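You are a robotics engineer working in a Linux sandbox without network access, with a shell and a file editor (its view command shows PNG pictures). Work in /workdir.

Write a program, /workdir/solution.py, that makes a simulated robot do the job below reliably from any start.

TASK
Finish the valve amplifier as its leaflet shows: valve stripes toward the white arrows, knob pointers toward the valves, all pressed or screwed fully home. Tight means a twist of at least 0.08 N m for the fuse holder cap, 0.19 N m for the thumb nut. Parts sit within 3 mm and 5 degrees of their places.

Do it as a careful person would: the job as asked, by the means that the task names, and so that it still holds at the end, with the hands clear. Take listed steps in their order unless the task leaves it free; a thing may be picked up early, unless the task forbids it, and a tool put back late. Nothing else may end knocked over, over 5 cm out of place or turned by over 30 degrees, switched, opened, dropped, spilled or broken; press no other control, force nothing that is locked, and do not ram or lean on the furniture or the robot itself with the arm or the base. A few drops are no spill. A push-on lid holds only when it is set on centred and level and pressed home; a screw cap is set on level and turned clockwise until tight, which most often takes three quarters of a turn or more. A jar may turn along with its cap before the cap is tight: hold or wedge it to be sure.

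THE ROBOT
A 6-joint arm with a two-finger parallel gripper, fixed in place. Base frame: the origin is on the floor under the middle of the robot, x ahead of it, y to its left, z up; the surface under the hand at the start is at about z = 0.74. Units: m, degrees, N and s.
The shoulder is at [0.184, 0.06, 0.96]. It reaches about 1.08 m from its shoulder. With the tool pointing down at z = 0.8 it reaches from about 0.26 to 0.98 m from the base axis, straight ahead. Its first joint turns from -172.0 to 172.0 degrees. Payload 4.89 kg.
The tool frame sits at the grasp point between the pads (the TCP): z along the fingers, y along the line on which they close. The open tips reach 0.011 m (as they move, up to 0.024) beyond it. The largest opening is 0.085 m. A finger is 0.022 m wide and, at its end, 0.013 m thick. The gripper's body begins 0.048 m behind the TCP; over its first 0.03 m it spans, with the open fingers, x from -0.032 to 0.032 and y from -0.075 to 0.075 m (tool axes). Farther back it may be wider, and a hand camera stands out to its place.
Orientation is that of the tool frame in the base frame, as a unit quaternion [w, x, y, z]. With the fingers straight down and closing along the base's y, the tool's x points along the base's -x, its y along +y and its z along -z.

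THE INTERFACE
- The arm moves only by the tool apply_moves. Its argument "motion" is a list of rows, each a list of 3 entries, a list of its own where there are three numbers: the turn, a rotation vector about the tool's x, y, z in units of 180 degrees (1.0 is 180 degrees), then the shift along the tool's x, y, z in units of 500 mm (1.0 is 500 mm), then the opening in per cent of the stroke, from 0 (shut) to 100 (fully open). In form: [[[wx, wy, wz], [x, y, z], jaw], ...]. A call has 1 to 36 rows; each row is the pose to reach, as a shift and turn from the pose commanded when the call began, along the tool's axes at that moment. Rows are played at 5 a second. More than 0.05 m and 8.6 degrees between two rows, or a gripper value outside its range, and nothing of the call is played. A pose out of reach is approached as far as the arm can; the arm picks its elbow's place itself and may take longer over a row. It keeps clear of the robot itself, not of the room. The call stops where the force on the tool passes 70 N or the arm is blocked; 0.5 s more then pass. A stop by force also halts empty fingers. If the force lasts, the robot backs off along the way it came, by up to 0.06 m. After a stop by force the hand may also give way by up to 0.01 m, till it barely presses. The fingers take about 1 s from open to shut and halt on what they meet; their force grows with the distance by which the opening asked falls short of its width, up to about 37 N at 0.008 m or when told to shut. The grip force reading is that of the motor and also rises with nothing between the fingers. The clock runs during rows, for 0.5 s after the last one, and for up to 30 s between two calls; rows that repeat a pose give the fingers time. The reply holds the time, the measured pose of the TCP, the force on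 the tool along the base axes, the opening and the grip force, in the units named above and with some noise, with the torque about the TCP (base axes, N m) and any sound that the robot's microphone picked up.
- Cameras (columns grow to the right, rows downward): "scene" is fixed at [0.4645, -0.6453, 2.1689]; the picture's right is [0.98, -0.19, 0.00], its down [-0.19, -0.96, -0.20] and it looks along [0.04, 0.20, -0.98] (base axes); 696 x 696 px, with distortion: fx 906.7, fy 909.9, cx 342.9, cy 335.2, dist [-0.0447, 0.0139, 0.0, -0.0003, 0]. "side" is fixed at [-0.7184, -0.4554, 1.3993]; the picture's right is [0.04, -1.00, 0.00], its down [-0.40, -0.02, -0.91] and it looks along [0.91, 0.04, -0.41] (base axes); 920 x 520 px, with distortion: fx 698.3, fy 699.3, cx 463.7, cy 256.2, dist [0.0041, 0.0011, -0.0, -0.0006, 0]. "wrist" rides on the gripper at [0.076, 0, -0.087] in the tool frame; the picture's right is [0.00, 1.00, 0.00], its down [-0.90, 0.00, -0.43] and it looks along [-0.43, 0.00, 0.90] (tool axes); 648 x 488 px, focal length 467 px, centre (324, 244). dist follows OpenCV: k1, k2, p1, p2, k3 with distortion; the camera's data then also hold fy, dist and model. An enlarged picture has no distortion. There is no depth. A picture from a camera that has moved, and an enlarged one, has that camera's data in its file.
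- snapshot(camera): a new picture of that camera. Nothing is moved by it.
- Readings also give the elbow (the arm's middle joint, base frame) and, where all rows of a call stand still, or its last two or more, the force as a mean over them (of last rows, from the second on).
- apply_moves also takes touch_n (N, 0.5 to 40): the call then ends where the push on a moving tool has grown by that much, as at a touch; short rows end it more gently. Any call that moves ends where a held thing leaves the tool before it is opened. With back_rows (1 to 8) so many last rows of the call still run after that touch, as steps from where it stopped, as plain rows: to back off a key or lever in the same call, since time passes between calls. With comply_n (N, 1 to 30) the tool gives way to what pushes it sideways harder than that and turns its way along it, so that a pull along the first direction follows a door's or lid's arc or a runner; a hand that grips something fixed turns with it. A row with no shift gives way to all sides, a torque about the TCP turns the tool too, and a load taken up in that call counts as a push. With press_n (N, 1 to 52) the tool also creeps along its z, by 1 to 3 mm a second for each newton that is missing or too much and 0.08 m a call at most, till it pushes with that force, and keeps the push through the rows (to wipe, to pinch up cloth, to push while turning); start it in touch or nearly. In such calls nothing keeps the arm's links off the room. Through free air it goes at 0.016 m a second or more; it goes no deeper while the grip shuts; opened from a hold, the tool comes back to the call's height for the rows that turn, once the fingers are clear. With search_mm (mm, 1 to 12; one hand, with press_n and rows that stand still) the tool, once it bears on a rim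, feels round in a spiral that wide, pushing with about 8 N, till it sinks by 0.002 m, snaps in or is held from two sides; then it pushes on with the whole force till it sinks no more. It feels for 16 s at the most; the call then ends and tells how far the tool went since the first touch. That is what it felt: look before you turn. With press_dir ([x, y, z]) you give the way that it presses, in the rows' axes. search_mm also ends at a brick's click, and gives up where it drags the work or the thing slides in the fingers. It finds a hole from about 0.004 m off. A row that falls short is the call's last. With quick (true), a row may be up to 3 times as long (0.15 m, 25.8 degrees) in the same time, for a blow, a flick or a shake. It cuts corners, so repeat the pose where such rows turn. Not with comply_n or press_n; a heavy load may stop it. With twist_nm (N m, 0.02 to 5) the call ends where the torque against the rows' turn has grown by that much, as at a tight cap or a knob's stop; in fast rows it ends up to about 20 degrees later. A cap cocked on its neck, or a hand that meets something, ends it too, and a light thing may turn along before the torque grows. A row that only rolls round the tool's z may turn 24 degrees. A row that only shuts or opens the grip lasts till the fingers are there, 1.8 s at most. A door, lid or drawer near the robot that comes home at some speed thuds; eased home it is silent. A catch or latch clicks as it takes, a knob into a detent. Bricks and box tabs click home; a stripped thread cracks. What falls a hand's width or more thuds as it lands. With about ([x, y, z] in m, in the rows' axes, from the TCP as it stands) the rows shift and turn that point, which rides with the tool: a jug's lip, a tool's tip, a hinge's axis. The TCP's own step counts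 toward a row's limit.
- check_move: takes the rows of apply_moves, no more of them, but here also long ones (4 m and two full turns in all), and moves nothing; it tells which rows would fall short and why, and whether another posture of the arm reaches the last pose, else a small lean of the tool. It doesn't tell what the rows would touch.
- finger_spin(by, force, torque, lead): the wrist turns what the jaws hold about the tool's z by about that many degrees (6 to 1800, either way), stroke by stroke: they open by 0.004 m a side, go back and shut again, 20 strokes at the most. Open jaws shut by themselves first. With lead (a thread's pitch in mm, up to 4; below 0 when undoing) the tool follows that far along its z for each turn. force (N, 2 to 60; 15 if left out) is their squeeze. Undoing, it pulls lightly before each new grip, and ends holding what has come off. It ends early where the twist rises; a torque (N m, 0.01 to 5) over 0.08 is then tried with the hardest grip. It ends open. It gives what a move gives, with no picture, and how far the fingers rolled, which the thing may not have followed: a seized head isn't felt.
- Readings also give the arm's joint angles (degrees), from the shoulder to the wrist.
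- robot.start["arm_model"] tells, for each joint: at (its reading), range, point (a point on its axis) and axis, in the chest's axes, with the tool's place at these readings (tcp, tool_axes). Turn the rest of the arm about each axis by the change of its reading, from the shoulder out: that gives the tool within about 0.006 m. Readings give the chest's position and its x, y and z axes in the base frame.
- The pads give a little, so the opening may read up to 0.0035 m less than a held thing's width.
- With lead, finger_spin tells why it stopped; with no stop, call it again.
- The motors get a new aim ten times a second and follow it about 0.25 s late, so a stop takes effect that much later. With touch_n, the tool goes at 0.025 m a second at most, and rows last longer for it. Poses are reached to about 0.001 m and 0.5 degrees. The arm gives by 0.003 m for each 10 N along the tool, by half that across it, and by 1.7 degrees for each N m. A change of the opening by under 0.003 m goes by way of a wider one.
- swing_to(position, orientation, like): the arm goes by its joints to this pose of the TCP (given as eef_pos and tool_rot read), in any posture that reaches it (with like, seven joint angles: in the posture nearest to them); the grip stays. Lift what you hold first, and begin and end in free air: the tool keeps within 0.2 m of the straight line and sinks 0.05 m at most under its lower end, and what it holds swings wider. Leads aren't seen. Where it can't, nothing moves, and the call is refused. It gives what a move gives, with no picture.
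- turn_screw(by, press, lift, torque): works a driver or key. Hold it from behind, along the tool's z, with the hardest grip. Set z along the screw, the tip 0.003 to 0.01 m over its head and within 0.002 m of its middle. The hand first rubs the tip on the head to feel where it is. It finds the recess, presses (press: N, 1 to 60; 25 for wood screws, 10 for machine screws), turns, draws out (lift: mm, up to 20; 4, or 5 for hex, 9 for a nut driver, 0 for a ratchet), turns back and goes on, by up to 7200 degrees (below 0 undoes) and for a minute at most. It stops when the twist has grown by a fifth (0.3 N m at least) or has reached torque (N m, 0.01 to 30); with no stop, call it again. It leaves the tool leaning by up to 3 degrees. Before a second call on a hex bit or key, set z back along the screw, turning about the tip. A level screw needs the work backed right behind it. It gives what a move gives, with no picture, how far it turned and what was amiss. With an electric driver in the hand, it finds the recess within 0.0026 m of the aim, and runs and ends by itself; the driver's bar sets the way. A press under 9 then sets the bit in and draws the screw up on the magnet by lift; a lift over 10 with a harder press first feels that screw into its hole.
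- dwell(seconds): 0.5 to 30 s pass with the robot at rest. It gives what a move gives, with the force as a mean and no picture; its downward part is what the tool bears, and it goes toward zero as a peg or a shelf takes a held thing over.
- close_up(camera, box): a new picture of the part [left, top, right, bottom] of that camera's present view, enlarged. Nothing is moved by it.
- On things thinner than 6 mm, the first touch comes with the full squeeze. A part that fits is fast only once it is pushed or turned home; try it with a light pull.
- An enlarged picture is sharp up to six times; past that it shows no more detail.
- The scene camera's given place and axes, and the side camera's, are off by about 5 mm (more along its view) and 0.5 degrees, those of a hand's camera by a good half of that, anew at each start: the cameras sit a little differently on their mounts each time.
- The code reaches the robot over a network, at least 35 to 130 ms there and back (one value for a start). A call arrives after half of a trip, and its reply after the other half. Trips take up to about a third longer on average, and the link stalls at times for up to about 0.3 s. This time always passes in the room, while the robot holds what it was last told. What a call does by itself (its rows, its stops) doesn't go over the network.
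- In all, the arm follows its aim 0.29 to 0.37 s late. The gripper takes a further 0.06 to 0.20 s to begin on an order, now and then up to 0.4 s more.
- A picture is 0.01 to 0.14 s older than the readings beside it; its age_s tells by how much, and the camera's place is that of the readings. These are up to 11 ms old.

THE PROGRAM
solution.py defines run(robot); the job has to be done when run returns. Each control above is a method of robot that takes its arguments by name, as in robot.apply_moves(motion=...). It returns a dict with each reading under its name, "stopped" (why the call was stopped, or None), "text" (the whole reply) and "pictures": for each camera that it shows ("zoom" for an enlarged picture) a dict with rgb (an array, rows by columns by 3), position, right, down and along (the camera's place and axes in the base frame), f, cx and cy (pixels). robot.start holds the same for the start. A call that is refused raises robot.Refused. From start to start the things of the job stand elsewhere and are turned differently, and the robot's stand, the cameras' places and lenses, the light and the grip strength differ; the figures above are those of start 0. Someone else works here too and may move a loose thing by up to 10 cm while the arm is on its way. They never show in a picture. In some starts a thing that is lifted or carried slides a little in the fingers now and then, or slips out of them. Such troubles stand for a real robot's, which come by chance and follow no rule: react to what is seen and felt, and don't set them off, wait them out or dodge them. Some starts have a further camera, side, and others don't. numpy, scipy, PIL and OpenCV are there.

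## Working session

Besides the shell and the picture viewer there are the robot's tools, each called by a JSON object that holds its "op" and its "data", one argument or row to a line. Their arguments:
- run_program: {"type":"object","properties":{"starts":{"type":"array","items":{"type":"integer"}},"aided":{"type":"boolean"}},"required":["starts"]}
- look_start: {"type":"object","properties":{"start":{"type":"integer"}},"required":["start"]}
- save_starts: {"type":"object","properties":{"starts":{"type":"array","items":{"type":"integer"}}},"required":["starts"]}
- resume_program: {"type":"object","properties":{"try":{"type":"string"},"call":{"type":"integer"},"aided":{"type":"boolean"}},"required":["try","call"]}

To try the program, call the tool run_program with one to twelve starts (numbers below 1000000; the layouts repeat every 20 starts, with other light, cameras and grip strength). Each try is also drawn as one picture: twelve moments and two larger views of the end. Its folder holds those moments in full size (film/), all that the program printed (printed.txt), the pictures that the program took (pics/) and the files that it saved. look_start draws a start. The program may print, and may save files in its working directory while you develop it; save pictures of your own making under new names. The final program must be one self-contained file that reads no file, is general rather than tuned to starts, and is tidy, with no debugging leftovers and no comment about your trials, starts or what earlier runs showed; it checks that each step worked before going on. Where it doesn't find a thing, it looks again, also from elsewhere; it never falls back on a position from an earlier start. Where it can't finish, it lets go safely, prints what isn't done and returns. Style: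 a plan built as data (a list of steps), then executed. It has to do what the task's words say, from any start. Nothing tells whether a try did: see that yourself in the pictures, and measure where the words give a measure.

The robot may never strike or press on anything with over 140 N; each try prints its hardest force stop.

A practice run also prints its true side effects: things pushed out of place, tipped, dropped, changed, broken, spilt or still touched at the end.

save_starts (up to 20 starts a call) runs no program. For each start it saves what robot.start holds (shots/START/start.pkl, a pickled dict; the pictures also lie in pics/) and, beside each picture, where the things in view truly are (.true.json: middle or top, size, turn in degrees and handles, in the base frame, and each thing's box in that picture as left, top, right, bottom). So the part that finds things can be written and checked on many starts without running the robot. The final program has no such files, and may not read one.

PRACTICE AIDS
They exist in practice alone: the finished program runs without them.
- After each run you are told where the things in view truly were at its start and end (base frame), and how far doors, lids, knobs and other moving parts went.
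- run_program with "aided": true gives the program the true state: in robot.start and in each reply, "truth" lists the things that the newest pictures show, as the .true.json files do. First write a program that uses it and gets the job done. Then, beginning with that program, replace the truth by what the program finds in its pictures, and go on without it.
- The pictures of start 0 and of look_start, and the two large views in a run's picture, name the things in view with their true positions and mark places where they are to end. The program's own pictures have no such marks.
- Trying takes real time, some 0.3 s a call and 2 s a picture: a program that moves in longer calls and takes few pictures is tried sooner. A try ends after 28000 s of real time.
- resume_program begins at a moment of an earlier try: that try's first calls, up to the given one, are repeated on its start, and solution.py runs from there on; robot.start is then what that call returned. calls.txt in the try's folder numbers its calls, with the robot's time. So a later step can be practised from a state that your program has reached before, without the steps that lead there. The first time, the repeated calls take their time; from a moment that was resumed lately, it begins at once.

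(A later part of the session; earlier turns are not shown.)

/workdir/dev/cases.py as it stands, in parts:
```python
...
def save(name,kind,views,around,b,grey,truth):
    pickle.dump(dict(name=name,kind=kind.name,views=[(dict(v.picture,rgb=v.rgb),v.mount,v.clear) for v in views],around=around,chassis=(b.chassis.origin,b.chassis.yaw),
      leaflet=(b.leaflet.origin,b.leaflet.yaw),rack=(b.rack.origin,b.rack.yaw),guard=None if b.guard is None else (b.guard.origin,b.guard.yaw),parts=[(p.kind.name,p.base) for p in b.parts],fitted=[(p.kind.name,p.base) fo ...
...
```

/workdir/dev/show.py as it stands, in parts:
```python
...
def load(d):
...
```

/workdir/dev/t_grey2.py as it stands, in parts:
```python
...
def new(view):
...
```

{"op": "run_program", "data": {
  "starts": [212,213,214,215,216,217,218,219,220,221,222,223]
}}

```text
start 212: the program ran to its end; ended at 1333 s after 655 calls; force stops 0; side effects: none; picture: runs/033_start212/film.png
truly, at the start (base frame, m): amplifier chassis middle [0.522, -0.406, 0.841], turned -150.0 degrees; fuse middle [0.567, -0.101, 0.76], turned -129.0 degrees; valve guard middle [0.83, -0.18, 0.747], turned -42.0 degrees; short preamp valve middle [0.608, -0.134, 0.785], turned -114.0 degrees; valve shield can middle [0.411, -0.662, 0.782], turned -127.0 degrees; short preamp valve middle [0.694, -0.205, 0.785], turned -149.0 degrees; valve shield can middle [0.218, -0.661, 0.782], turned -128.0 degrees; tall power valve middle [0.651, -0.17, 0.796], turned -154.0 degrees; tall power valve middle [0.781, -0.276, 0.796], turned -119.0 degrees; bulbous rectifier valve middle [0.738, -0.24, 0.802], turned -99.0 degrees; pointer knob middle [0.194, -0.463, 0.749], turned -134.0 degrees; pointer knob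 middle [0.174, -0.52, 0.749], turned -146.0 degrees; pointer knob middle [0.276, -0.384, 0.749], turned -130.0 degrees; pointer knob middle [0.262, -0.509, 0.749], turned -85.0 degrees; lamp jewel middle [0.288, -0.587, 0.75], turned -109.0 degrees; fuse holder cap middle [0.2, -0.604, 0.755], turned -121.0 degrees
truly, at the end (base frame, m): amplifier chassis middle [0.522, -0.406, 0.841], turned -150.0 degrees; fuse middle [0.374, -0.419, 0.821], turned -95.0 degrees; valve guard middle [0.519, -0.402, 0.922], turned 30.0 degrees; short preamp valve middle [0.61, -0.35, 0.842], turned -149.0 degrees; valve shield can middle [0.61, -0.35, 0.844], turned -37.0 degrees; short preamp valve middle [0.564, -0.376, 0.842], turned -150.0 degrees; valve shield can middle [0.564, -0.376, 0.844], turned 176.0 degrees; tall power valve middle [0.519, -0.401, 0.852], turned -150.0 degrees; tall power valve middle [0.474, -0.427, 0.853], turned -150.0 degrees; bulbous rectifier valve middle [0.429, -0.453, 0.859], turned -150.0 degrees; pointer knob middle [0.468, -0.365, 0.815], turned -149.0 degrees; pointer knob middle [0.559, -0.313, 0.815], turned -150.0 degrees; pointer knob middle [0.514, -0.339, 0.815], turned -150.0 degrees; pointer knob middle [0.604, -0.287, 0.815], turned -151.0 degrees; lamp jewel middle [0.42, -0.393, 0.812], turned -84.0 degrees; fuse holder cap middle [0.374, -0.419, 0.827], turned 112.0 degrees
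The amplifier is finished.

start 213: the program ran to its end; ended at 1432 s after 740 calls; force stops 0; side effects: none; picture: runs/033_start213/film.png
truly, at the start (base frame, m): amplifier chassis middle [0.483, -0.37, 0.841], turned -158.0 degrees; fuse middle [0.577, -0.102, 0.76], turned -135.0 degrees; valve guard middle [0.767, -0.145, 0.747], turned -47.0 degrees; short preamp valve middle [0.614, -0.139, 0.785], turned -120.0 degrees; valve shield can middle [0.447, -0.696, 0.782], turned -141.0 degrees; short preamp valve middle [0.694, -0.217, 0.785], turned -155.0 degrees; valve shield can middle [0.405, -0.656, 0.782], turned -132.0 degrees; tall power valve middle [0.654, -0.178, 0.796], turned -160.0 degrees; tall power valve middle [0.774, -0.296, 0.796], turned -125.0 degrees; bulbous rectifier valve middle [0.734, -0.257, 0.802], turned -105.0 degrees; pointer knob middle [0.209, -0.464, 0.749], turned -133.0 degrees; pointer knob middle [0.141, -0.537, 0.749], turned -140.0 degrees; pointer knob middle [0.285, -0.518, 0.749], turned -119.0 degrees; pointer knob middle [0.201, -0.557, 0.749], turned -75.0 degrees; lamp jewel middle [0.329, -0.575, 0.75], turned -164.0 degrees; fuse holder cap middle [0.297, -0.687, 0.755], turned -135.0 degrees
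truly, at the end (base frame, m): amplifier chassis middle [0.483, -0.37, 0.841], turned -158.0 degrees; fuse middle [0.334, -0.363, 0.821], turned -100.0 degrees; valve guard middle [0.481, -0.366, 0.922], turned 22.0 degrees; short preamp valve middle [0.578, -0.327, 0.842], turned -158.0 degrees; valve shield can middle [0.529, -0.346, 0.844], turned 164.0 degrees; short preamp valve middle [0.529, -0.346, 0.842], turned -158.0 degrees; valve shield can middle [0.578, -0.327, 0.844], turned -42.0 degrees; tall power valve middle [0.481, -0.365, 0.852], turned -159.0 degrees; tall power valve middle [0.433, -0.385, 0.853], turned -158.0 degrees; bulbous rectifier valve middle [0.385, -0.404, 0.859], turned -159.0 degrees; pointer knob middle [0.581, -0.264, 0.815], turned -158.0 degrees; pointer knob middle [0.532, -0.284, 0.815], turned -158.0 degrees; pointer knob middle [0.484, -0.303, 0.815], turned -159.0 degrees; pointer knob middle [0.436, -0.322, 0.815], turned -158.0 degrees; lamp jewel middle [0.384, -0.343, 0.812], turned -139.0 degrees; fuse holder cap middle [0.335, -0.363, 0.827], turned -86.0 degrees
The amplifier is finished.

start 214: the program ran to its end; ended at 1387 s after 648 calls; force stops 0; side effects: none; picture: runs/033_start214/film.png
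truly, at the start (base frame, m): amplifier chassis middle [0.512, -0.365, 0.841], turned -134.0 degrees; fuse middle [0.562, -0.088, 0.76], turned -133.0 degrees; valve guard middle [0.802, -0.166, 0.747], turned -54.0 degrees; short preamp valve middle [0.6, -0.123, 0.785], turned -118.0 degrees; valve shield can middle [0.504, -0.59, 0.782], turned -122.0 degrees; short preamp valve middle [0.682, -0.199, 0.785], turned -153.0 degrees; valve shield can middle [0.484, -0.69, 0.782], turned -118.0 degrees; tall power valve middle [0.641, -0.161, 0.796], turned -158.0 degrees; tall power valve middle [0.764, -0.276, 0.796], turned -123.0 degrees; bulbous rectifier valve middle [0.723, -0.237, 0.802], turned -103.0 degrees; pointer knob middle [0.27, -0.459, 0.749], turned -120.0 degrees; pointer knob middle [0.199, -0.474, 0.749], turned -176.0 degrees; pointer knob middle [0.234, -0.505, 0.749], turned -135.0 degrees; pointer knob middle [0.297, -0.645, 0.749], turned -72.0 degrees; lamp jewel middle [0.434, -0.627, 0.75], turned -164.0 degrees; fuse holder cap middle [0.33, -0.703, 0.755], turned -114.0 degrees
truly, at the end (base frame, m): amplifier chassis middle [0.512, -0.365, 0.841], turned -134.0 degrees; fuse middle [0.373, -0.419, 0.821], turned -98.0 degrees; valve guard middle [0.508, -0.362, 0.922], turned -134.0 degrees; short preamp valve middle [0.581, -0.287, 0.842], turned -134.0 degrees; valve shield can middle [0.581, -0.287, 0.844], turned -32.0 degrees; short preamp valve middle [0.545, -0.324, 0.842], turned -134.0 degrees; valve shield can middle [0.545, -0.324, 0.844], turned -172.0 degrees; tall power valve middle [0.509, -0.361, 0.853], turned -135.0 degrees; tall power valve middle [0.472, -0.399, 0.853], turned -134.0 degrees; bulbous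 rectifier valve middle [0.436, -0.436, 0.859], turned -134.0 degrees; pointer knob middle [0.45, -0.34, 0.815], turned -134.0 degrees; pointer knob middle [0.522, -0.266, 0.815], turned -134.0 degrees; pointer knob middle [0.486, -0.303, 0.815], turned -133.0 degrees; pointer knob middle [0.558, -0.228, 0.815], turned -134.0 degrees; lamp jewel middle [0.411, -0.381, 0.812], turned -142.0 degrees; fuse holder cap middle [0.374, -0.419, 0.827], turned 120.0 degrees
lamp jewel: the lamp jewel is not where it was seen
The amplifier is finished.

start 215: the program ran to its end; ended at 1463 s after 772 calls; force stops 0; side effects: none; picture: runs/033_start215/film.png
truly, at the start (base frame, m): amplifier chassis middle [0.488, -0.4, 0.841], turned -131.0 degrees; fuse middle [0.635, -0.156, 0.76], turned -136.0 degrees; valve guard middle [0.745, -0.148, 0.747], turned -43.0 degrees; short preamp valve middle [0.671, -0.193, 0.785], turned -121.0 degrees; valve shield can middle [0.415, -0.666, 0.782], turned -140.0 degrees; short preamp valve middle [0.749, -0.274, 0.785], turned -156.0 degrees; valve shield can middle [0.363, -0.716, 0.782], turned -105.0 degrees; tall power valve middle [0.71, -0.234, 0.796], turned -161.0 degrees; tall power valve middle [0.827, -0.354, 0.796], turned -126.0 degrees; bulbous rectifier valve middle [0.788, -0.314, 0.802], turned -106.0 degrees; pointer knob middle [0.253, -0.484, 0.749], turned -138.0 degrees; pointer knob middle [0.148, -0.554, 0.749], turned -156.0 degrees; pointer knob middle [0.281, -0.412, 0.749], turned -127.0 degrees; pointer knob middle [0.205, -0.576, 0.749], turned -128.0 degrees; lamp jewel middle [0.267, -0.552, 0.75], turned -164.0 degrees; fuse holder cap middle [0.256, -0.635,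 0.755], turned -131.0 degrees
truly, at the end (base frame, m): amplifier chassis middle [0.488, -0.4, 0.841], turned -131.0 degrees; fuse middle [0.352, -0.461, 0.821], turned -102.0 degrees; valve guard middle [0.484, -0.396, 0.922], turned -131.0 degrees; short preamp valve middle [0.552, -0.318, 0.842], turned -132.0 degrees; valve shield can middle [0.552, -0.318, 0.844], turned -85.0 degrees; short preamp valve middle [0.518, -0.358, 0.842], turned -131.0 degrees; valve shield can middle [0.518, -0.358, 0.844], turned -160.0 degrees; tall power valve middle [0.484, -0.397, 0.853], turned -131.0 degrees; tall power valve middle [0.45, -0.436, 0.853], turned -131.0 degrees; bulbous rectifier valve middle [0.416, -0.475, 0.859], turned -132.0 degrees; pointer knob middle [0.424, -0.379, 0.815], turned -131.0 degrees; pointer knob middle [0.492, -0.301, 0.815], turned -131.0 degrees; pointer knob middle [0.458, -0.34, 0.815], turned -131.0 degrees; pointer knob middle [0.526, -0.261, 0.815], turned -131.0 degrees; lamp jewel middle [0.387, -0.421, 0.812], turned -99.0 degrees; fuse holder cap middle [0.353, -0.461, 0.827], turned 96.0 degrees
The amplifier is finished.

start 216: the program ran to its end; ended at 1369 s after 657 calls; force stops 0; side effects: none; picture: runs/033_start216/film.png
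truly, at the start (base frame, m): amplifier chassis middle [0.491, -0.382, 0.841], turned -133.0 degrees; fuse middle [0.59, -0.123, 0.76], turned -132.0 degrees; valve guard middle [0.821, -0.184, 0.747], turned -52.0 degrees; short preamp valve middle [0.629, -0.158, 0.785], turned -117.0 degrees; valve shield can middle [0.351, -0.604, 0.782], turned -143.0 degrees; short preamp valve middle [0.712, -0.233, 0.785], turned -152.0 degrees; valve shield can middle [0.447, -0.74, 0.782], turned -150.0 degrees; tall power valve middle [0.67, -0.195, 0.796], turned -157.0 degrees; tall power valve middle [0.795, -0.308, 0.796], turned -122.0 degrees; bulbous rectifier valve middle [0.753, -0.27, 0.802], turned -102.0 degrees; pointer knob middle [0.265, -0.402, 0.749], turned -90.0 degrees; pointer knob middle [0.152, -0.557, 0.749], turned 178.0 degrees; pointer knob middle [0.243, -0.469, 0.749], turned -108.0 degrees; pointer knob middle [0.263, -0.549, 0.749], turned -134.0 degrees; lamp jewel middle [0.348, -0.539, 0.75], turned -129.0 degrees; fuse holder cap middle [0.259, -0.614, 0.755], turned -143.0 degrees
truly, at the end (base frame, m): amplifier chassis middle [0.492, -0.382, 0.841], turned -133.0 degrees; fuse middle [0.355, -0.438, 0.821], turned -97.0 degrees; valve guard middle [0.488, -0.378, 0.922], turned -133.0 degrees; short preamp valve middle [0.558, -0.302, 0.842], turned -133.0 degrees; valve shield can middle [0.523, -0.34, 0.844], turned 162.0 degrees; short preamp valve middle [0.523, -0.34, 0.842], turned -133.0 degrees; valve shield can middle [0.558, -0.302, 0.844], turned -60.0 degrees; tall power valve middle [0.488, -0.378, 0.853], turned -133.0 degrees; tall power valve middle [0.453, -0.417, 0.852], turned -133.0 degrees; bulbous rectifier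 valve middle [0.417, -0.455, 0.859], turned -133.0 degrees; pointer knob middle [0.428, -0.359, 0.815], turned -133.0 degrees; pointer knob middle [0.499, -0.282, 0.815], turned -134.0 degrees; pointer knob middle [0.464, -0.321, 0.815], turned -133.0 degrees; pointer knob middle [0.534, -0.244, 0.815], turned -133.0 degrees; lamp jewel middle [0.39, -0.4, 0.812], turned 161.0 degrees; fuse holder cap middle [0.354, -0.439, 0.827], turned 91.0 degrees
The amplifier is finished.

start 217: the program ran to its end; ended at 1406 s after 671 calls; force stops 0; side effects: none; picture: runs/033_start217/film.png
truly, at the start (base frame, m): amplifier chassis middle [0.436, -0.354, 0.841], turned -134.0 degrees; fuse middle [0.556, -0.118, 0.76], turned -138.0 degrees; valve guard middle [0.812, -0.141, 0.747], turned -46.0 degrees; short preamp valve middle [0.59, -0.157, 0.785], turned -123.0 degrees; valve shield can middle [0.389, -0.639, 0.782], turned -121.0 degrees; short preamp valve middle [0.664, -0.241, 0.785], turned -158.0 degrees; valve shield can middle [0.239, -0.683, 0.782], turned -145.0 degrees; tall power valve middle [0.627, -0.199, 0.796], turned -163.0 degrees; tall power valve middle [0.739, -0.325, 0.796], turned -128.0 degrees; bulbous rectifier valve middle [0.702, -0.283, 0.802], turned -108.0 degrees; pointer knob middle [0.201, -0.469, 0.749], turned -135.0 degrees; pointer knob middle [0.198, -0.604, 0.749], turned -131.0 degrees; pointer knob middle [0.249, -0.499, 0.749], turned -139.0 degrees; pointer knob middle [0.207, -0.535, 0.749], turned -98.0 degrees; lamp jewel middle [0.336, -0.579, 0.75], turned -103.0 degrees; fuse holder cap middle [0.284, -0.602, 0.755], turned -125.0 degrees
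truly, at the end (base frame, m): amplifier chassis middle [0.436, -0.354, 0.841], turned -134.0 degrees; fuse middle [0.299, -0.408, 0.821], turned -104.0 degrees; valve guard middle [0.432, -0.35, 0.922], turned -134.0 degrees; short preamp valve middle [0.504, -0.275, 0.842], turned -133.0 degrees; valve shield can middle [0.468, -0.313, 0.844], turned -175.0 degrees; short preamp valve middle [0.468, -0.313, 0.842], turned -133.0 degrees; valve shield can middle [0.504, -0.275, 0.844], turned -56.0 degrees; tall power valve middle [0.433, -0.35, 0.853], turned -134.0 degrees; tall power valve middle [0.397, -0.388, 0.853], turned -133.0 degrees; bulbous rectifier valve middle [0.361, -0.426, 0.859], turned -134.0 degrees; pointer knob middle [0.373, -0.33, 0.815], turned -133.0 degrees; pointer knob middle [0.445, -0.254, 0.815], turned -134.0 degrees; pointer knob middle [0.409, -0.292, 0.815], turned -134.0 degrees; pointer knob middle [0.481, -0.217, 0.815], turned -133.0 degrees; lamp jewel middle [0.335, -0.37, 0.812], turned -148.0 degrees; fuse holder cap middle [0.298, -0.409, 0.827], turned 108.0 degrees
The amplifier is finished.

start 218: the program ran to its end; ended at 1521 s after 780 calls; force stops 0; side effects: none; picture: runs/033_start218/film.png
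truly, at the start (base frame, m): amplifier chassis middle [0.5, -0.37, 0.841], turned -125.0 degrees; fuse middle [0.643, -0.147, 0.76], turned -134.0 degrees; valve guard middle [0.788, -0.114, 0.747], turned -42.0 degrees; short preamp valve middle [0.681, -0.183, 0.785], turned -119.0 degrees; valve shield can middle [0.308, -0.646, 0.782], turned -132.0 degrees; short preamp valve middle [0.761, -0.262, 0.785], turned -154.0 degrees; valve shield can middle [0.338, -0.717, 0.782], turned -99.0 degrees; tall power valve middle [0.721, -0.223, 0.796], turned -159.0 degrees; tall power valve middle [0.841, -0.34, 0.796], turned -124.0 degrees; bulbous rectifier valve middle [0.801, -0.301, 0.802], turned -104.0 degrees; pointer knob middle [0.261, -0.466, 0.749], turned -131.0 degrees; pointer knob middle [0.189, -0.474, 0.749], turned -159.0 degrees; pointer knob middle [0.303, -0.492, 0.749], turned -109.0 degrees; pointer knob middle [0.26, -0.604, 0.749], turned -72.0 degrees; lamp jewel middle [0.297, -0.555, 0.75], turned -148.0 degrees; fuse holder cap middle [0.43, -0.628, 0.755], turned -170.0 degrees
truly, at the end (base frame, m): amplifier chassis middle [0.499, -0.369, 0.841], turned -125.0 degrees; fuse middle [0.372, -0.445, 0.821], turned -100.0 degrees; valve guard middle [0.496, -0.366, 0.922], turned -125.0 degrees; short preamp valve middle [0.555, -0.281, 0.841], turned -125.0 degrees; valve shield can middle [0.555, -0.281, 0.844], turned -45.0 degrees; short preamp valve middle [0.525, -0.324, 0.842], turned -126.0 degrees; valve shield can middle [0.525, -0.324, 0.844], turned -155.0 degrees; tall power valve middle [0.495, -0.367, 0.853], turned -125.0 degrees; tall power valve middle [0.466, -0.409, 0.853], turned -124.0 degrees; bulbous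 rectifier valve middle [0.436, -0.452, 0.859], turned -124.0 degrees; pointer knob middle [0.523, -0.227, 0.815], turned -125.0 degrees; pointer knob middle [0.493, -0.27, 0.815], turned -125.0 degrees; pointer knob middle [0.463, -0.313, 0.815], turned -125.0 degrees; pointer knob middle [0.434, -0.355, 0.815], turned -125.0 degrees; lamp jewel middle [0.402, -0.401, 0.812], turned -123.0 degrees; fuse holder cap middle [0.372, -0.445, 0.827], turned 92.0 degrees
thumb nut: the part slipped out of the fingers
The amplifier is finished.

start 219: the program ran to its end; ended at 1430 s after 772 calls; force stops 0; side effects: none; picture: runs/033_start219/film.png
truly, at the start (base frame, m): amplifier chassis middle [0.493, -0.361, 0.841], turned -124.0 degrees; fuse middle [0.605, -0.096, 0.76], turned -138.0 degrees; valve guard middle [0.827, -0.178, 0.747], turned -47.0 degrees; short preamp valve middle [0.64, -0.135, 0.785], turned -123.0 degrees; valve shield can middle [0.456, -0.665, 0.782], turned -124.0 degrees; short preamp valve middle [0.715, -0.218, 0.785], turned -158.0 degrees; valve shield can middle [0.429, -0.73, 0.782], turned -122.0 degrees; tall power valve middle [0.677, -0.177, 0.796], turned -163.0 degrees; tall power valve middle [0.79, -0.301, 0.796], turned -128.0 degrees; bulbous rectifier valve middle [0.753, -0.26, 0.802], turned -108.0 degrees; pointer knob middle [0.235, -0.485, 0.749], turned -95.0 degrees; pointer knob middle [0.185, -0.507, 0.749], turned -169.0 degrees; pointer knob middle [0.311, -0.514, 0.749], turned -136.0 degrees; pointer knob middle [0.28, -0.605, 0.749], turned -121.0 degrees; lamp jewel middle [0.265, -0.53, 0.75], turned -167.0 degrees; fuse holder cap middle [0.408, -0.632, 0.755], turned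 -107.0 degrees
truly, at the end (base frame, m): amplifier chassis middle [0.493, -0.361, 0.841], turned -124.0 degrees; fuse middle [0.365, -0.438, 0.821], turned -103.0 degrees; valve guard middle [0.488, -0.358, 0.922], turned -124.0 degrees; short preamp valve middle [0.548, -0.272, 0.842], turned -124.0 degrees; valve shield can middle [0.548, -0.272, 0.844], turned -9.0 degrees; short preamp valve middle [0.518, -0.315, 0.842], turned -125.0 degrees; valve shield can middle [0.518, -0.315, 0.844], turned -177.0 degrees; tall power valve middle [0.489, -0.358, 0.853], turned -124.0 degrees; tall power valve middle [0.46, -0.401, 0.853], turned -124.0 degrees; bulbous rectifier valve middle [0.43, -0.444, 0.859], turned -125.0 degrees; pointer knob middle [0.427, -0.348, 0.815], turned -124.0 degrees; pointer knob middle [0.486, -0.262, 0.815], turned -125.0 degrees; pointer knob middle [0.457, -0.305, 0.815], turned -124.0 degrees; pointer knob middle [0.515, -0.219, 0.815], turned -124.0 degrees; lamp jewel middle [0.396, -0.394, 0.812], turned -142.0 degrees; fuse holder cap middle [0.366, -0.438, 0.827], turned 126.0 degrees
The amplifier is finished.

start 220: the program ran to its end; ended at 1488 s after 742 calls; force stops 0; side effects: none; picture: runs/033_start220/film.png
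truly, at the start (base frame, m): amplifier chassis middle [0.527, -0.407, 0.841], turned -147.0 degrees; fuse middle [0.57, -0.081, 0.76], turned -133.0 degrees; valve guard middle [0.802, -0.134, 0.747], turned -41.0 degrees; short preamp valve middle [0.608, -0.117, 0.785], turned -118.0 degrees; valve shield can middle [0.42, -0.634, 0.782], turned -123.0 degrees; short preamp valve middle [0.69, -0.194, 0.785], turned -153.0 degrees; valve shield can middle [0.385, -0.705, 0.782], turned -139.0 degrees; tall power valve middle [0.649, -0.155, 0.796], turned -158.0 degrees; tall power valve middle [0.771, -0.271, 0.796], turned -123.0 degrees; bulbous rectifier valve middle [0.73, -0.232, 0.802], turned -103.0 degrees; pointer knob middle [0.305, -0.351, 0.749], turned -106.0 degrees; pointer knob middle [0.233, -0.644, 0.749], turned -138.0 degrees; pointer knob middle [0.232, -0.424, 0.749], turned -108.0 degrees; pointer knob middle [0.201, -0.57, 0.749], turned -71.0 degrees; lamp jewel middle [0.288, -0.406, 0.75], turned -127.0 degrees; fuse holder cap middle [0.292, -0.609, 0.755], turned -100.0 degrees
truly, at the end (base frame, m): amplifier chassis middle [0.527, -0.407, 0.841], turned -147.0 degrees; fuse middle [0.38, -0.429, 0.821], turned -99.0 degrees; valve guard middle [0.524, -0.404, 0.922], turned 33.0 degrees; short preamp valve middle [0.611, -0.346, 0.842], turned -146.0 degrees; valve shield can middle [0.568, -0.375, 0.844], turned 176.0 degrees; short preamp valve middle [0.568, -0.375, 0.841], turned -147.0 degrees; valve shield can middle [0.611, -0.346, 0.844], turned -48.0 degrees; tall power valve middle [0.524, -0.403, 0.853], turned -147.0 degrees; tall power valve middle [0.481, -0.432, 0.853], turned -147.0 degrees; bulbous rectifier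 valve middle [0.437, -0.46, 0.859], turned -148.0 degrees; pointer knob middle [0.471, -0.37, 0.815], turned -146.0 degrees; pointer knob middle [0.558, -0.313, 0.815], turned -146.0 degrees; pointer knob middle [0.514, -0.341, 0.815], turned -147.0 degrees; pointer knob middle [0.601, -0.284, 0.815], turned -147.0 degrees; lamp jewel middle [0.424, -0.401, 0.812], turned -112.0 degrees; fuse holder cap middle [0.38, -0.43, 0.827], turned 127.0 degrees
shield can: the part slipped out of the fingers
The amplifier is finished.

start 221: the program ran to its end; ended at 1478 s after 699 calls; force stops 0; side effects: none; picture: runs/033_start221/film.png
truly, at the start (base frame, m): amplifier chassis middle [0.479, -0.37, 0.841], turned -128.0 degrees; fuse middle [0.565, -0.114, 0.76], turned -133.0 degrees; valve guard middle [0.808, -0.141, 0.747], turned -49.0 degrees; short preamp valve middle [0.603, -0.15, 0.785], turned -118.0 degrees; valve shield can middle [0.43, -0.686, 0.782], turned -146.0 degrees; short preamp valve middle [0.685, -0.226, 0.785], turned -153.0 degrees; valve shield can middle [0.364, -0.621, 0.782], turned -132.0 degrees; tall power valve middle [0.644, -0.188, 0.796], turned -158.0 degrees; tall power valve middle [0.767, -0.302, 0.796], turned -123.0 degrees; bulbous rectifier valve middle [0.726, -0.264, 0.802], turned -103.0 degrees; pointer knob middle [0.221, -0.425, 0.749], turned -105.0 degrees; pointer knob middle [0.157, -0.521, 0.749], turned -167.0 degrees; pointer knob middle [0.267, -0.531, 0.749], turned -114.0 degrees; pointer knob middle [0.201, -0.488, 0.749], turned -127.0 degrees; lamp jewel middle [0.304, -0.561, 0.75], turned -153.0 degrees; fuse holder cap middle [0.233, -0.629, 0.755], turned -144.0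 degrees
truly, at the end (base frame, m): amplifier chassis middle [0.479, -0.37, 0.841], turned -128.0 degrees; fuse middle [0.347, -0.437, 0.821], turned -99.0 degrees; valve guard middle [0.474, -0.367, 0.922], turned -128.0 degrees; short preamp valve middle [0.539, -0.285, 0.842], turned -126.0 degrees; valve shield can middle [0.539, -0.285, 0.844], turned -56.0 degrees; short preamp valve middle [0.507, -0.326, 0.841], turned -128.0 degrees; valve shield can middle [0.507, -0.326, 0.844], turned 173.0 degrees; tall power valve middle [0.475, -0.366, 0.852], turned -128.0 degrees; tall power valve middle [0.443, -0.407, 0.853], turned -129.0 degrees; bulbous rectifier valve middle [0.411, -0.448, 0.859], turned -129.0 degrees; pointer knob middle [0.51, -0.229, 0.815], turned -128.0 degrees; pointer knob middle [0.446, -0.311, 0.815], turned -128.0 degrees; pointer knob middle [0.478, -0.27, 0.815], turned -128.0 degrees; pointer knob middle [0.414, -0.352, 0.815], turned -128.0 degrees; lamp jewel middle [0.38, -0.396, 0.812], turned -88.0 degrees; fuse holder cap middle [0.347, -0.437, 0.827], turned 83.0 degrees
The amplifier is finished.

start 222: the program ran to its end; ended at 1422 s after 701 calls; force stops 0; side effects: none; picture: runs/033_start222/film.png
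truly, at the start (base frame, m): amplifier chassis middle [0.474, -0.365, 0.841], turned -151.0 degrees; fuse middle [0.659, -0.169, 0.76], turned -134.0 degrees; valve guard middle [0.804, -0.163, 0.747], turned -37.0 degrees; short preamp valve middle [0.696, -0.205, 0.785], turned -119.0 degrees; valve shield can middle [0.398, -0.66, 0.782], turned -134.0 degrees; short preamp valve middle [0.777, -0.283, 0.785], turned -154.0 degrees; valve shield can middle [0.339, -0.711, 0.782], turned -118.0 degrees; tall power valve middle [0.737, -0.244, 0.796], turned -159.0 degrees; tall power valve middle [0.858, -0.36, 0.796], turned -124.0 degrees; bulbous rectifier valve middle [0.817, -0.321, 0.802], turned -104.0 degrees; pointer knob middle [0.219, -0.449, 0.749], turned -126.0 degrees; pointer knob middle [0.176, -0.477, 0.749], turned 171.0 degrees; pointer knob middle [0.266, -0.5, 0.749], turned -149.0 degrees; pointer knob middle [0.169, -0.542, 0.749], turned -108.0 degrees; lamp jewel middle [0.241, -0.536, 0.75], turned -116.0 degrees; fuse holder cap middle [0.28, -0.583, 0.755], turned -122.0 degrees
truly, at the end (base frame, m): amplifier chassis middle [0.474, -0.364, 0.841], turned -151.0 degrees; valve guard middle [0.471, -0.36, 0.922], turned 29.0 degrees; short preamp valve middle [0.562, -0.309, 0.841], turned -151.0 degrees; valve shield can middle [0.516, -0.334, 0.844], turned 171.0 degrees; short preamp valve middle [0.516, -0.334, 0.842], turned -151.0 degrees; valve shield can middle [0.562, -0.309, 0.844], turned -7.0 degrees; tall power valve middle [0.471, -0.36, 0.852], turned -150.0 degrees; tall power valve middle [0.426, -0.385, 0.853], turned -150.0 degrees; bulbous rectifier valve middle [0.38, -0.411, 0.859], turned -153.0 degrees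; pointer knob middle [0.42, -0.323, 0.815], turned -149.0 degrees; pointer knob middle [0.511, -0.272, 0.815], turned -150.0 degrees; pointer knob middle [0.466, -0.297, 0.815], turned -150.0 degrees; pointer knob middle [0.556, -0.246, 0.815], turned -150.0 degrees; lamp jewel middle [0.372, -0.35, 0.812], turned -91.0 degrees; fuse holder cap middle [0.325, -0.376, 0.827], turned 108.0 degrees; thumb nut middle [0.34, -0.433, 0.937], turned -20.0 degrees
The amplifier is finished.

start 223: the program ran to its end; ended at 1862 s after 832 calls; force stops 0; side effects: none; picture: runs/033_start223/film.png
truly, at the start (base frame, m): amplifier chassis middle [0.539, -0.305, 0.841], turned -97.0 degrees; fuse middle [0.48, -0.045, 0.76], turned -93.0 degrees; valve guard middle [0.549, 0.069, 0.747], turned -4.0 degrees; short preamp valve middle [0.532, -0.048, 0.785], turned -78.0 degrees; valve shield can middle [0.581, -0.643, 0.782], turned -94.0 degrees; short preamp valve middle [0.644, -0.053, 0.785], turned -113.0 degrees; valve shield can middle [0.695, -0.551, 0.782], turned -117.0 degrees; tall power valve middle [0.588, -0.05, 0.796], turned -118.0 degrees; tall power valve middle [0.756, -0.059, 0.796], turned -83.0 degrees; bulbous rectifier valve middle [0.7, -0.056, 0.802], turned -63.0 degrees; pointer knob middle [0.522, -0.631, 0.749], turned -57.0 degrees; pointer knob middle [0.394, -0.524, 0.749], turned -93.0 degrees; pointer knob middle [0.44, -0.591, 0.749], turned -103.0 degrees; pointer knob middle [0.414, -0.659, 0.749], turned -52.0 degrees; lamp jewel middle [0.507, -0.566, 0.75], turned -63.0 degrees; fuse holder cap middle [0.521, -0.688, 0.755], turned -109.0 degrees
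truly, at the end (base frame, m): amplifier chassis middle [0.539, -0.305, 0.841], turned -97.0 degrees; fuse middle [0.46, -0.431, 0.821], turned -57.0 degrees; valve guard middle [0.535, -0.304, 0.922], turned -97.0 degrees; short preamp valve middle [0.547, -0.201, 0.842], turned -97.0 degrees; valve shield can middle [0.541, -0.252, 0.844], turned -149.0 degrees; short preamp valve middle [0.541, -0.252, 0.842], turned -97.0 degrees; valve shield can middle [0.547, -0.201, 0.844], turned -26.0 degrees; tall power valve middle [0.534, -0.304, 0.854], turned -97.0 degrees; tall power valve middle [0.528, -0.356, 0.852], turned -97.0 degrees; bulbous rectifier valve middle [0.521, -0.407, 0.859], turned -99.0 degrees; pointer knob middle [0.474, -0.323, 0.815], turned -98.0 degrees; pointer knob middle [0.481, -0.271, 0.815], turned -96.0 degrees; pointer knob middle [0.488, -0.219, 0.815], turned -97.0 degrees; pointer knob middle [0.494, -0.168, 0.815], turned -97.0 degrees; lamp jewel middle [0.467, -0.378, 0.812], turned -8.0 degrees; fuse holder cap middle [0.461, -0.431, 0.827], turned 122.0 degrees
rectifier valve: the part slipped out of the fingers
red knob: the red knob is not where it was seen
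The amplifier is finished.
```

```bash
cd /workdir && ls runs/033_start222 runs/033_start222/film; for s in 212 213 214 215 216 217 218 219 220 221 222 223; do echo -n "$s: "; grep -o "heard[^|]*" runs/033_start$s/calls.txt 2>/dev/null | sort | uniq -c | tr '\n' ';' | cut -c1-300; echo; done; head -20 runs/033_start223/calls.txt
```

```text
runs/033_start222:
calls.txt
film
film.png
pics
printed.txt
solution.py

runs/033_start222/film:
00_0s.png
01_53s.png
02_110s.png
03_158s.png
04_226s.png
05_318s.png
06_494s.png
07_684s.png
08_896s.png
09_1051s.png
10_1228s.png
11_1422s.png
212: 
213: 
214: 
215: 
216: 
217: 
218: 
219: 
220: 
221: 
222: 
223: 
1 16.1 s apply_moves
2 16.1 s snapshot
3 23.3 s apply_moves
4 23.4 s snapshot
5 25.4 s apply_moves
6 25.5 s snapshot
7 28.9 s apply_moves
8 29.0 s snapshot
9 31.4 s apply_moves
10 31.5 s snapshot
11 34.3 s apply_moves
12 34.4 s snapshot
13 37.1 s apply_moves
14 37.2 s snapshot
15 41.1 s apply_moves
16 41.2 s snapshot
17 43.9 s apply_moves
18 44.0 s snapshot
19 51.6 s apply_moves
20 51.7 s snapshot
```

View /workdir/runs/033_start222/film.png

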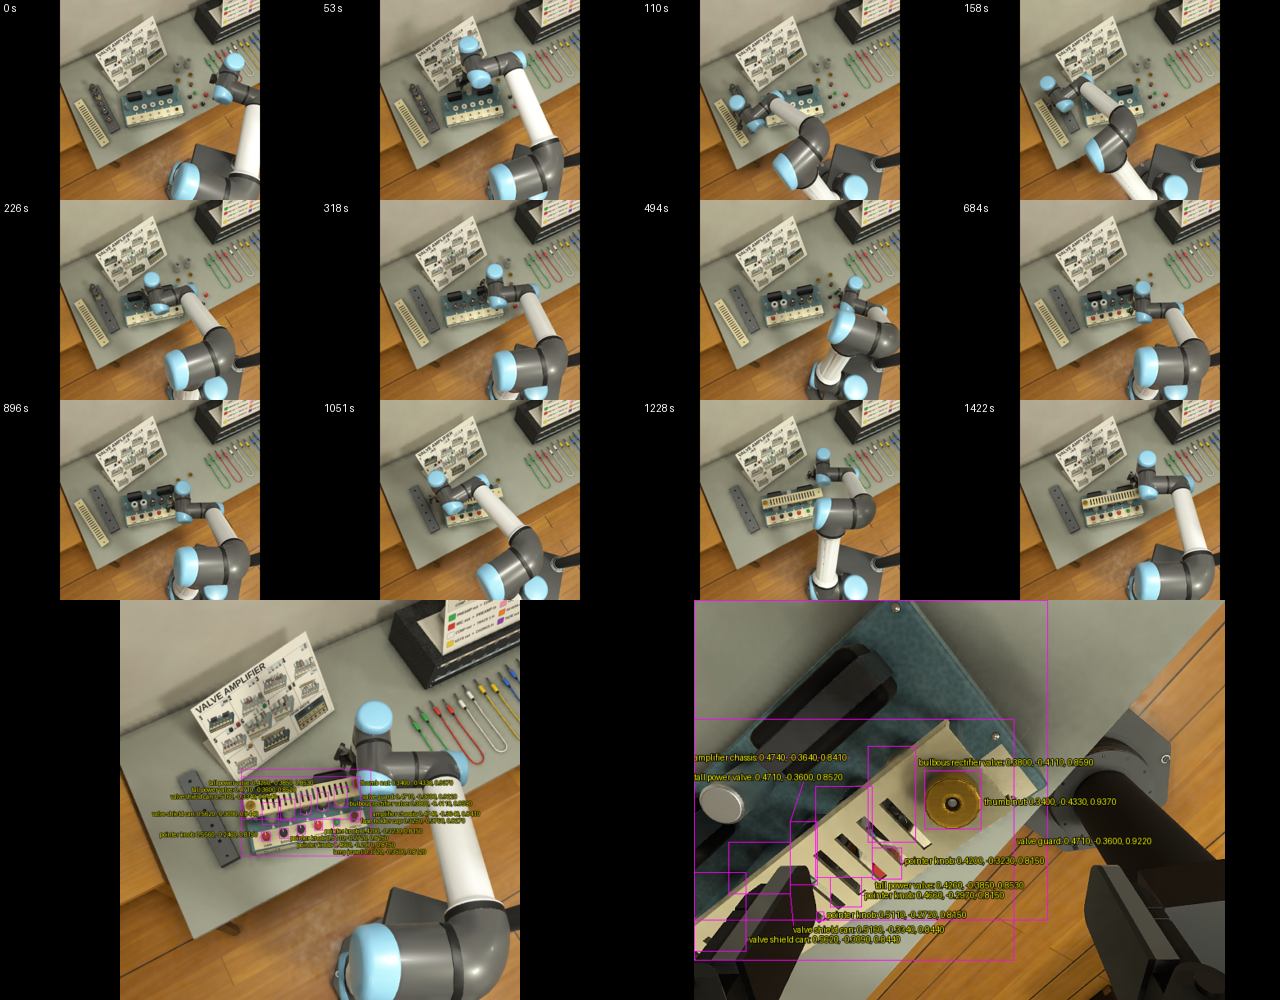

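```bash
cd /workdir && ls runs/033_start222/pics | grep png | wc -l; ls runs/033_start222/pics | grep png | tail -32 | tr '\n' ' '; cat > /tmp/mont.py <<'EOF'
import sys,glob,os
from PIL import Image,ImageDraw
run=sys.argv[1]; starts=sys.argv[2].split(',')
W=260;H=196
im=Image.new('RGB',(W*6,H*((len(starts)+1)//2)))
for i,s in enumerate(starts):
    P=sorted(glob.glob('/workdir/runs/%s_start%s/pics/*_zoom.png'%(run,s)))
    last=sorted(glob.glob('/workdir/runs/%s_start%s/film/*.png'%(run,s)))[-1]
    # left nut close-up: found by the camera's place
    import json,numpy as np
    pos=[np.array(json.load(open(p[:-4]+'.json'))['position']) for p in P]
    cand=[k for k in range(len(P)-1) if pos[k][2]>1.02 and 0.15<np.linalg.norm(pos[k][:2]-pos[-1][:2])]
    # last picture before the last nut's pick-up that is high and over the far post
    far=max(range(max(0,len(P)-16),len(P)-1),key=lambda k:(round(float(np.linalg.norm(pos[k][:2]-pos[-1][:2])>0.2 and 1.03<pos[k][2]<1.09 and pos[k][1]>pos[-1][1]),0),k))
    for j,p in enumerate((last,P[far],P[-1])):
        t=Image.open(p).convert('RGB')
        if j==0:
            w,h=t.size; t=t.crop((int(w*.05),int(h*.2),int(w*.85),int(h*.8)))
        t=t.resize((W,H),Image.LANCZOS); ImageDraw.Draw(t).text((3,3),s,fill='yellow')
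        im.paste(t,(W*(3*(i%2)+j),H*(i//2)))
im.save('/tmp/m.png')
EOF
python3 /tmp/mont.py 033 212,213,214,215,216,217,218,219,220,221,222,223
```

```text
120
368_zoom.png 371_wrist.png 373_zoom.png 383_zoom.png 385_zoom.png 393_zoom.png 396_wrist.png 398_zoom.png 406_zoom.png 408_zoom.png 410_zoom.png 416_zoom.png 419_wrist.png 421_zoom.png 572_zoom.png 573_wrist.png 576_wrist.png 578_wrist.png 590_wrist.png 598_wrist.png 600_zoom.png 602_zoom.png 609_zoom.png 612_wrist.png 614_zoom.png 680_zoom.png 682_zoom.png 685_zoom.png 691_zoom.png 694_wrist.png 696_zoom.png 755_zoom.png 
```

View /tmp/m.png

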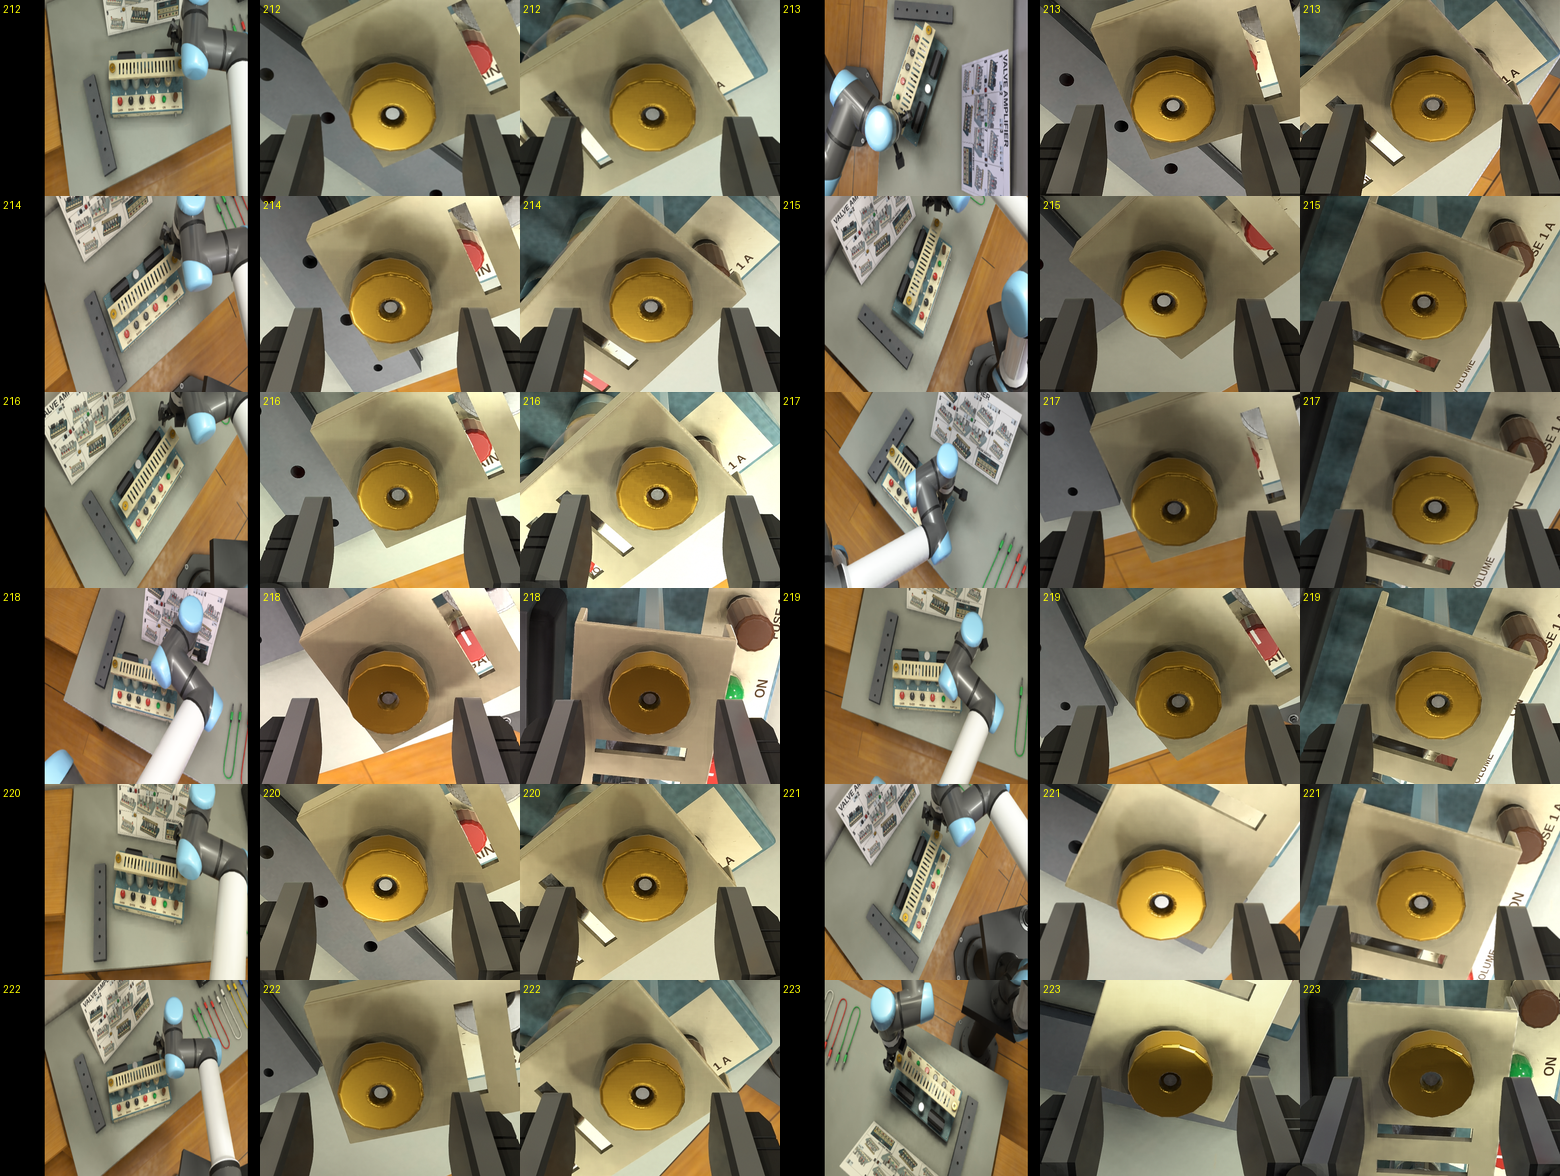

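```bash
cd /workdir && ls runs/033_start223/pics | grep png | head -90 | tr '\n' ' '; python3 - <<'EOF'
from PIL import Image,ImageDraw
import glob
P=['runs/033_start222/pics/%s.png'%n for n in ('383_zoom','385_zoom','393_zoom','398_zoom','406_zoom','421_zoom')]
im=Image.new('RGB',(1500,752))
for i,p in enumerate(P):
    t=Image.open(p).convert('RGB').resize((500,376)); ImageDraw.Draw(t).text((3,3),p[-12:],fill='yellow'); im.paste(t,(500*(i%3),376*(i//3)))
im.save('/tmp/m.png')
EOF
```

```text
000_scene.png 000_side.png 000_wrist.png 003_wrist.png 006_wrist.png 008_wrist.png 011_wrist.png 013_wrist.png 016_wrist.png 018_wrist.png 021_wrist.png 023_wrist.png 026_wrist.png 028_wrist.png 031_wrist.png 033_wrist.png 036_wrist.png 038_wrist.png 041_wrist.png 043_wrist.png 046_zoom.png 049_zoom.png 055_zoom.png 058_wrist.png 061_zoom.png 073_zoom.png 075_zoom.png 078_zoom.png 082_zoom.png 086_wrist.png 088_zoom.png 103_zoom.png 105_zoom.png 108_zoom.png 114_zoom.png 118_wrist.png 120_zoom.png 133_zoom.png 135_zoom.png 137_zoom.png 143_zoom.png 146_wrist.png 148_zoom.png 159_zoom.png 161_zoom.png 163_zoom.png 168_zoom.png 175_wrist.png 178_wrist.png 180_wrist.png 182_wrist.png 184_wrist.png 186_wrist.png 188_wrist.png 191_wrist.png 193_wrist.png 195_wrist.png 197_wrist.png 199_wrist.png 201_wrist.png 204_wrist.png 206_wrist.png 208_wrist.png 210_wrist.png 212_wrist.png 214_wrist.png 216_wrist.png 219_wrist.png 221_wrist.png 223_wrist.png 225_wrist.png 227_wrist.png 229_wrist.png 231_wrist.png 234_zoom.png 236_zoom.png 238_zoom.png 240_zoom.png 258_zoom.png 261_zoom.png 264_zoom.png 266_zoom.png 284_zoom.png 286_zoom.png 288_zoom.png 290_zoom.png 293_zoom.png 295_zoom.png 299_zoom.png 302_wrist.png 
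```

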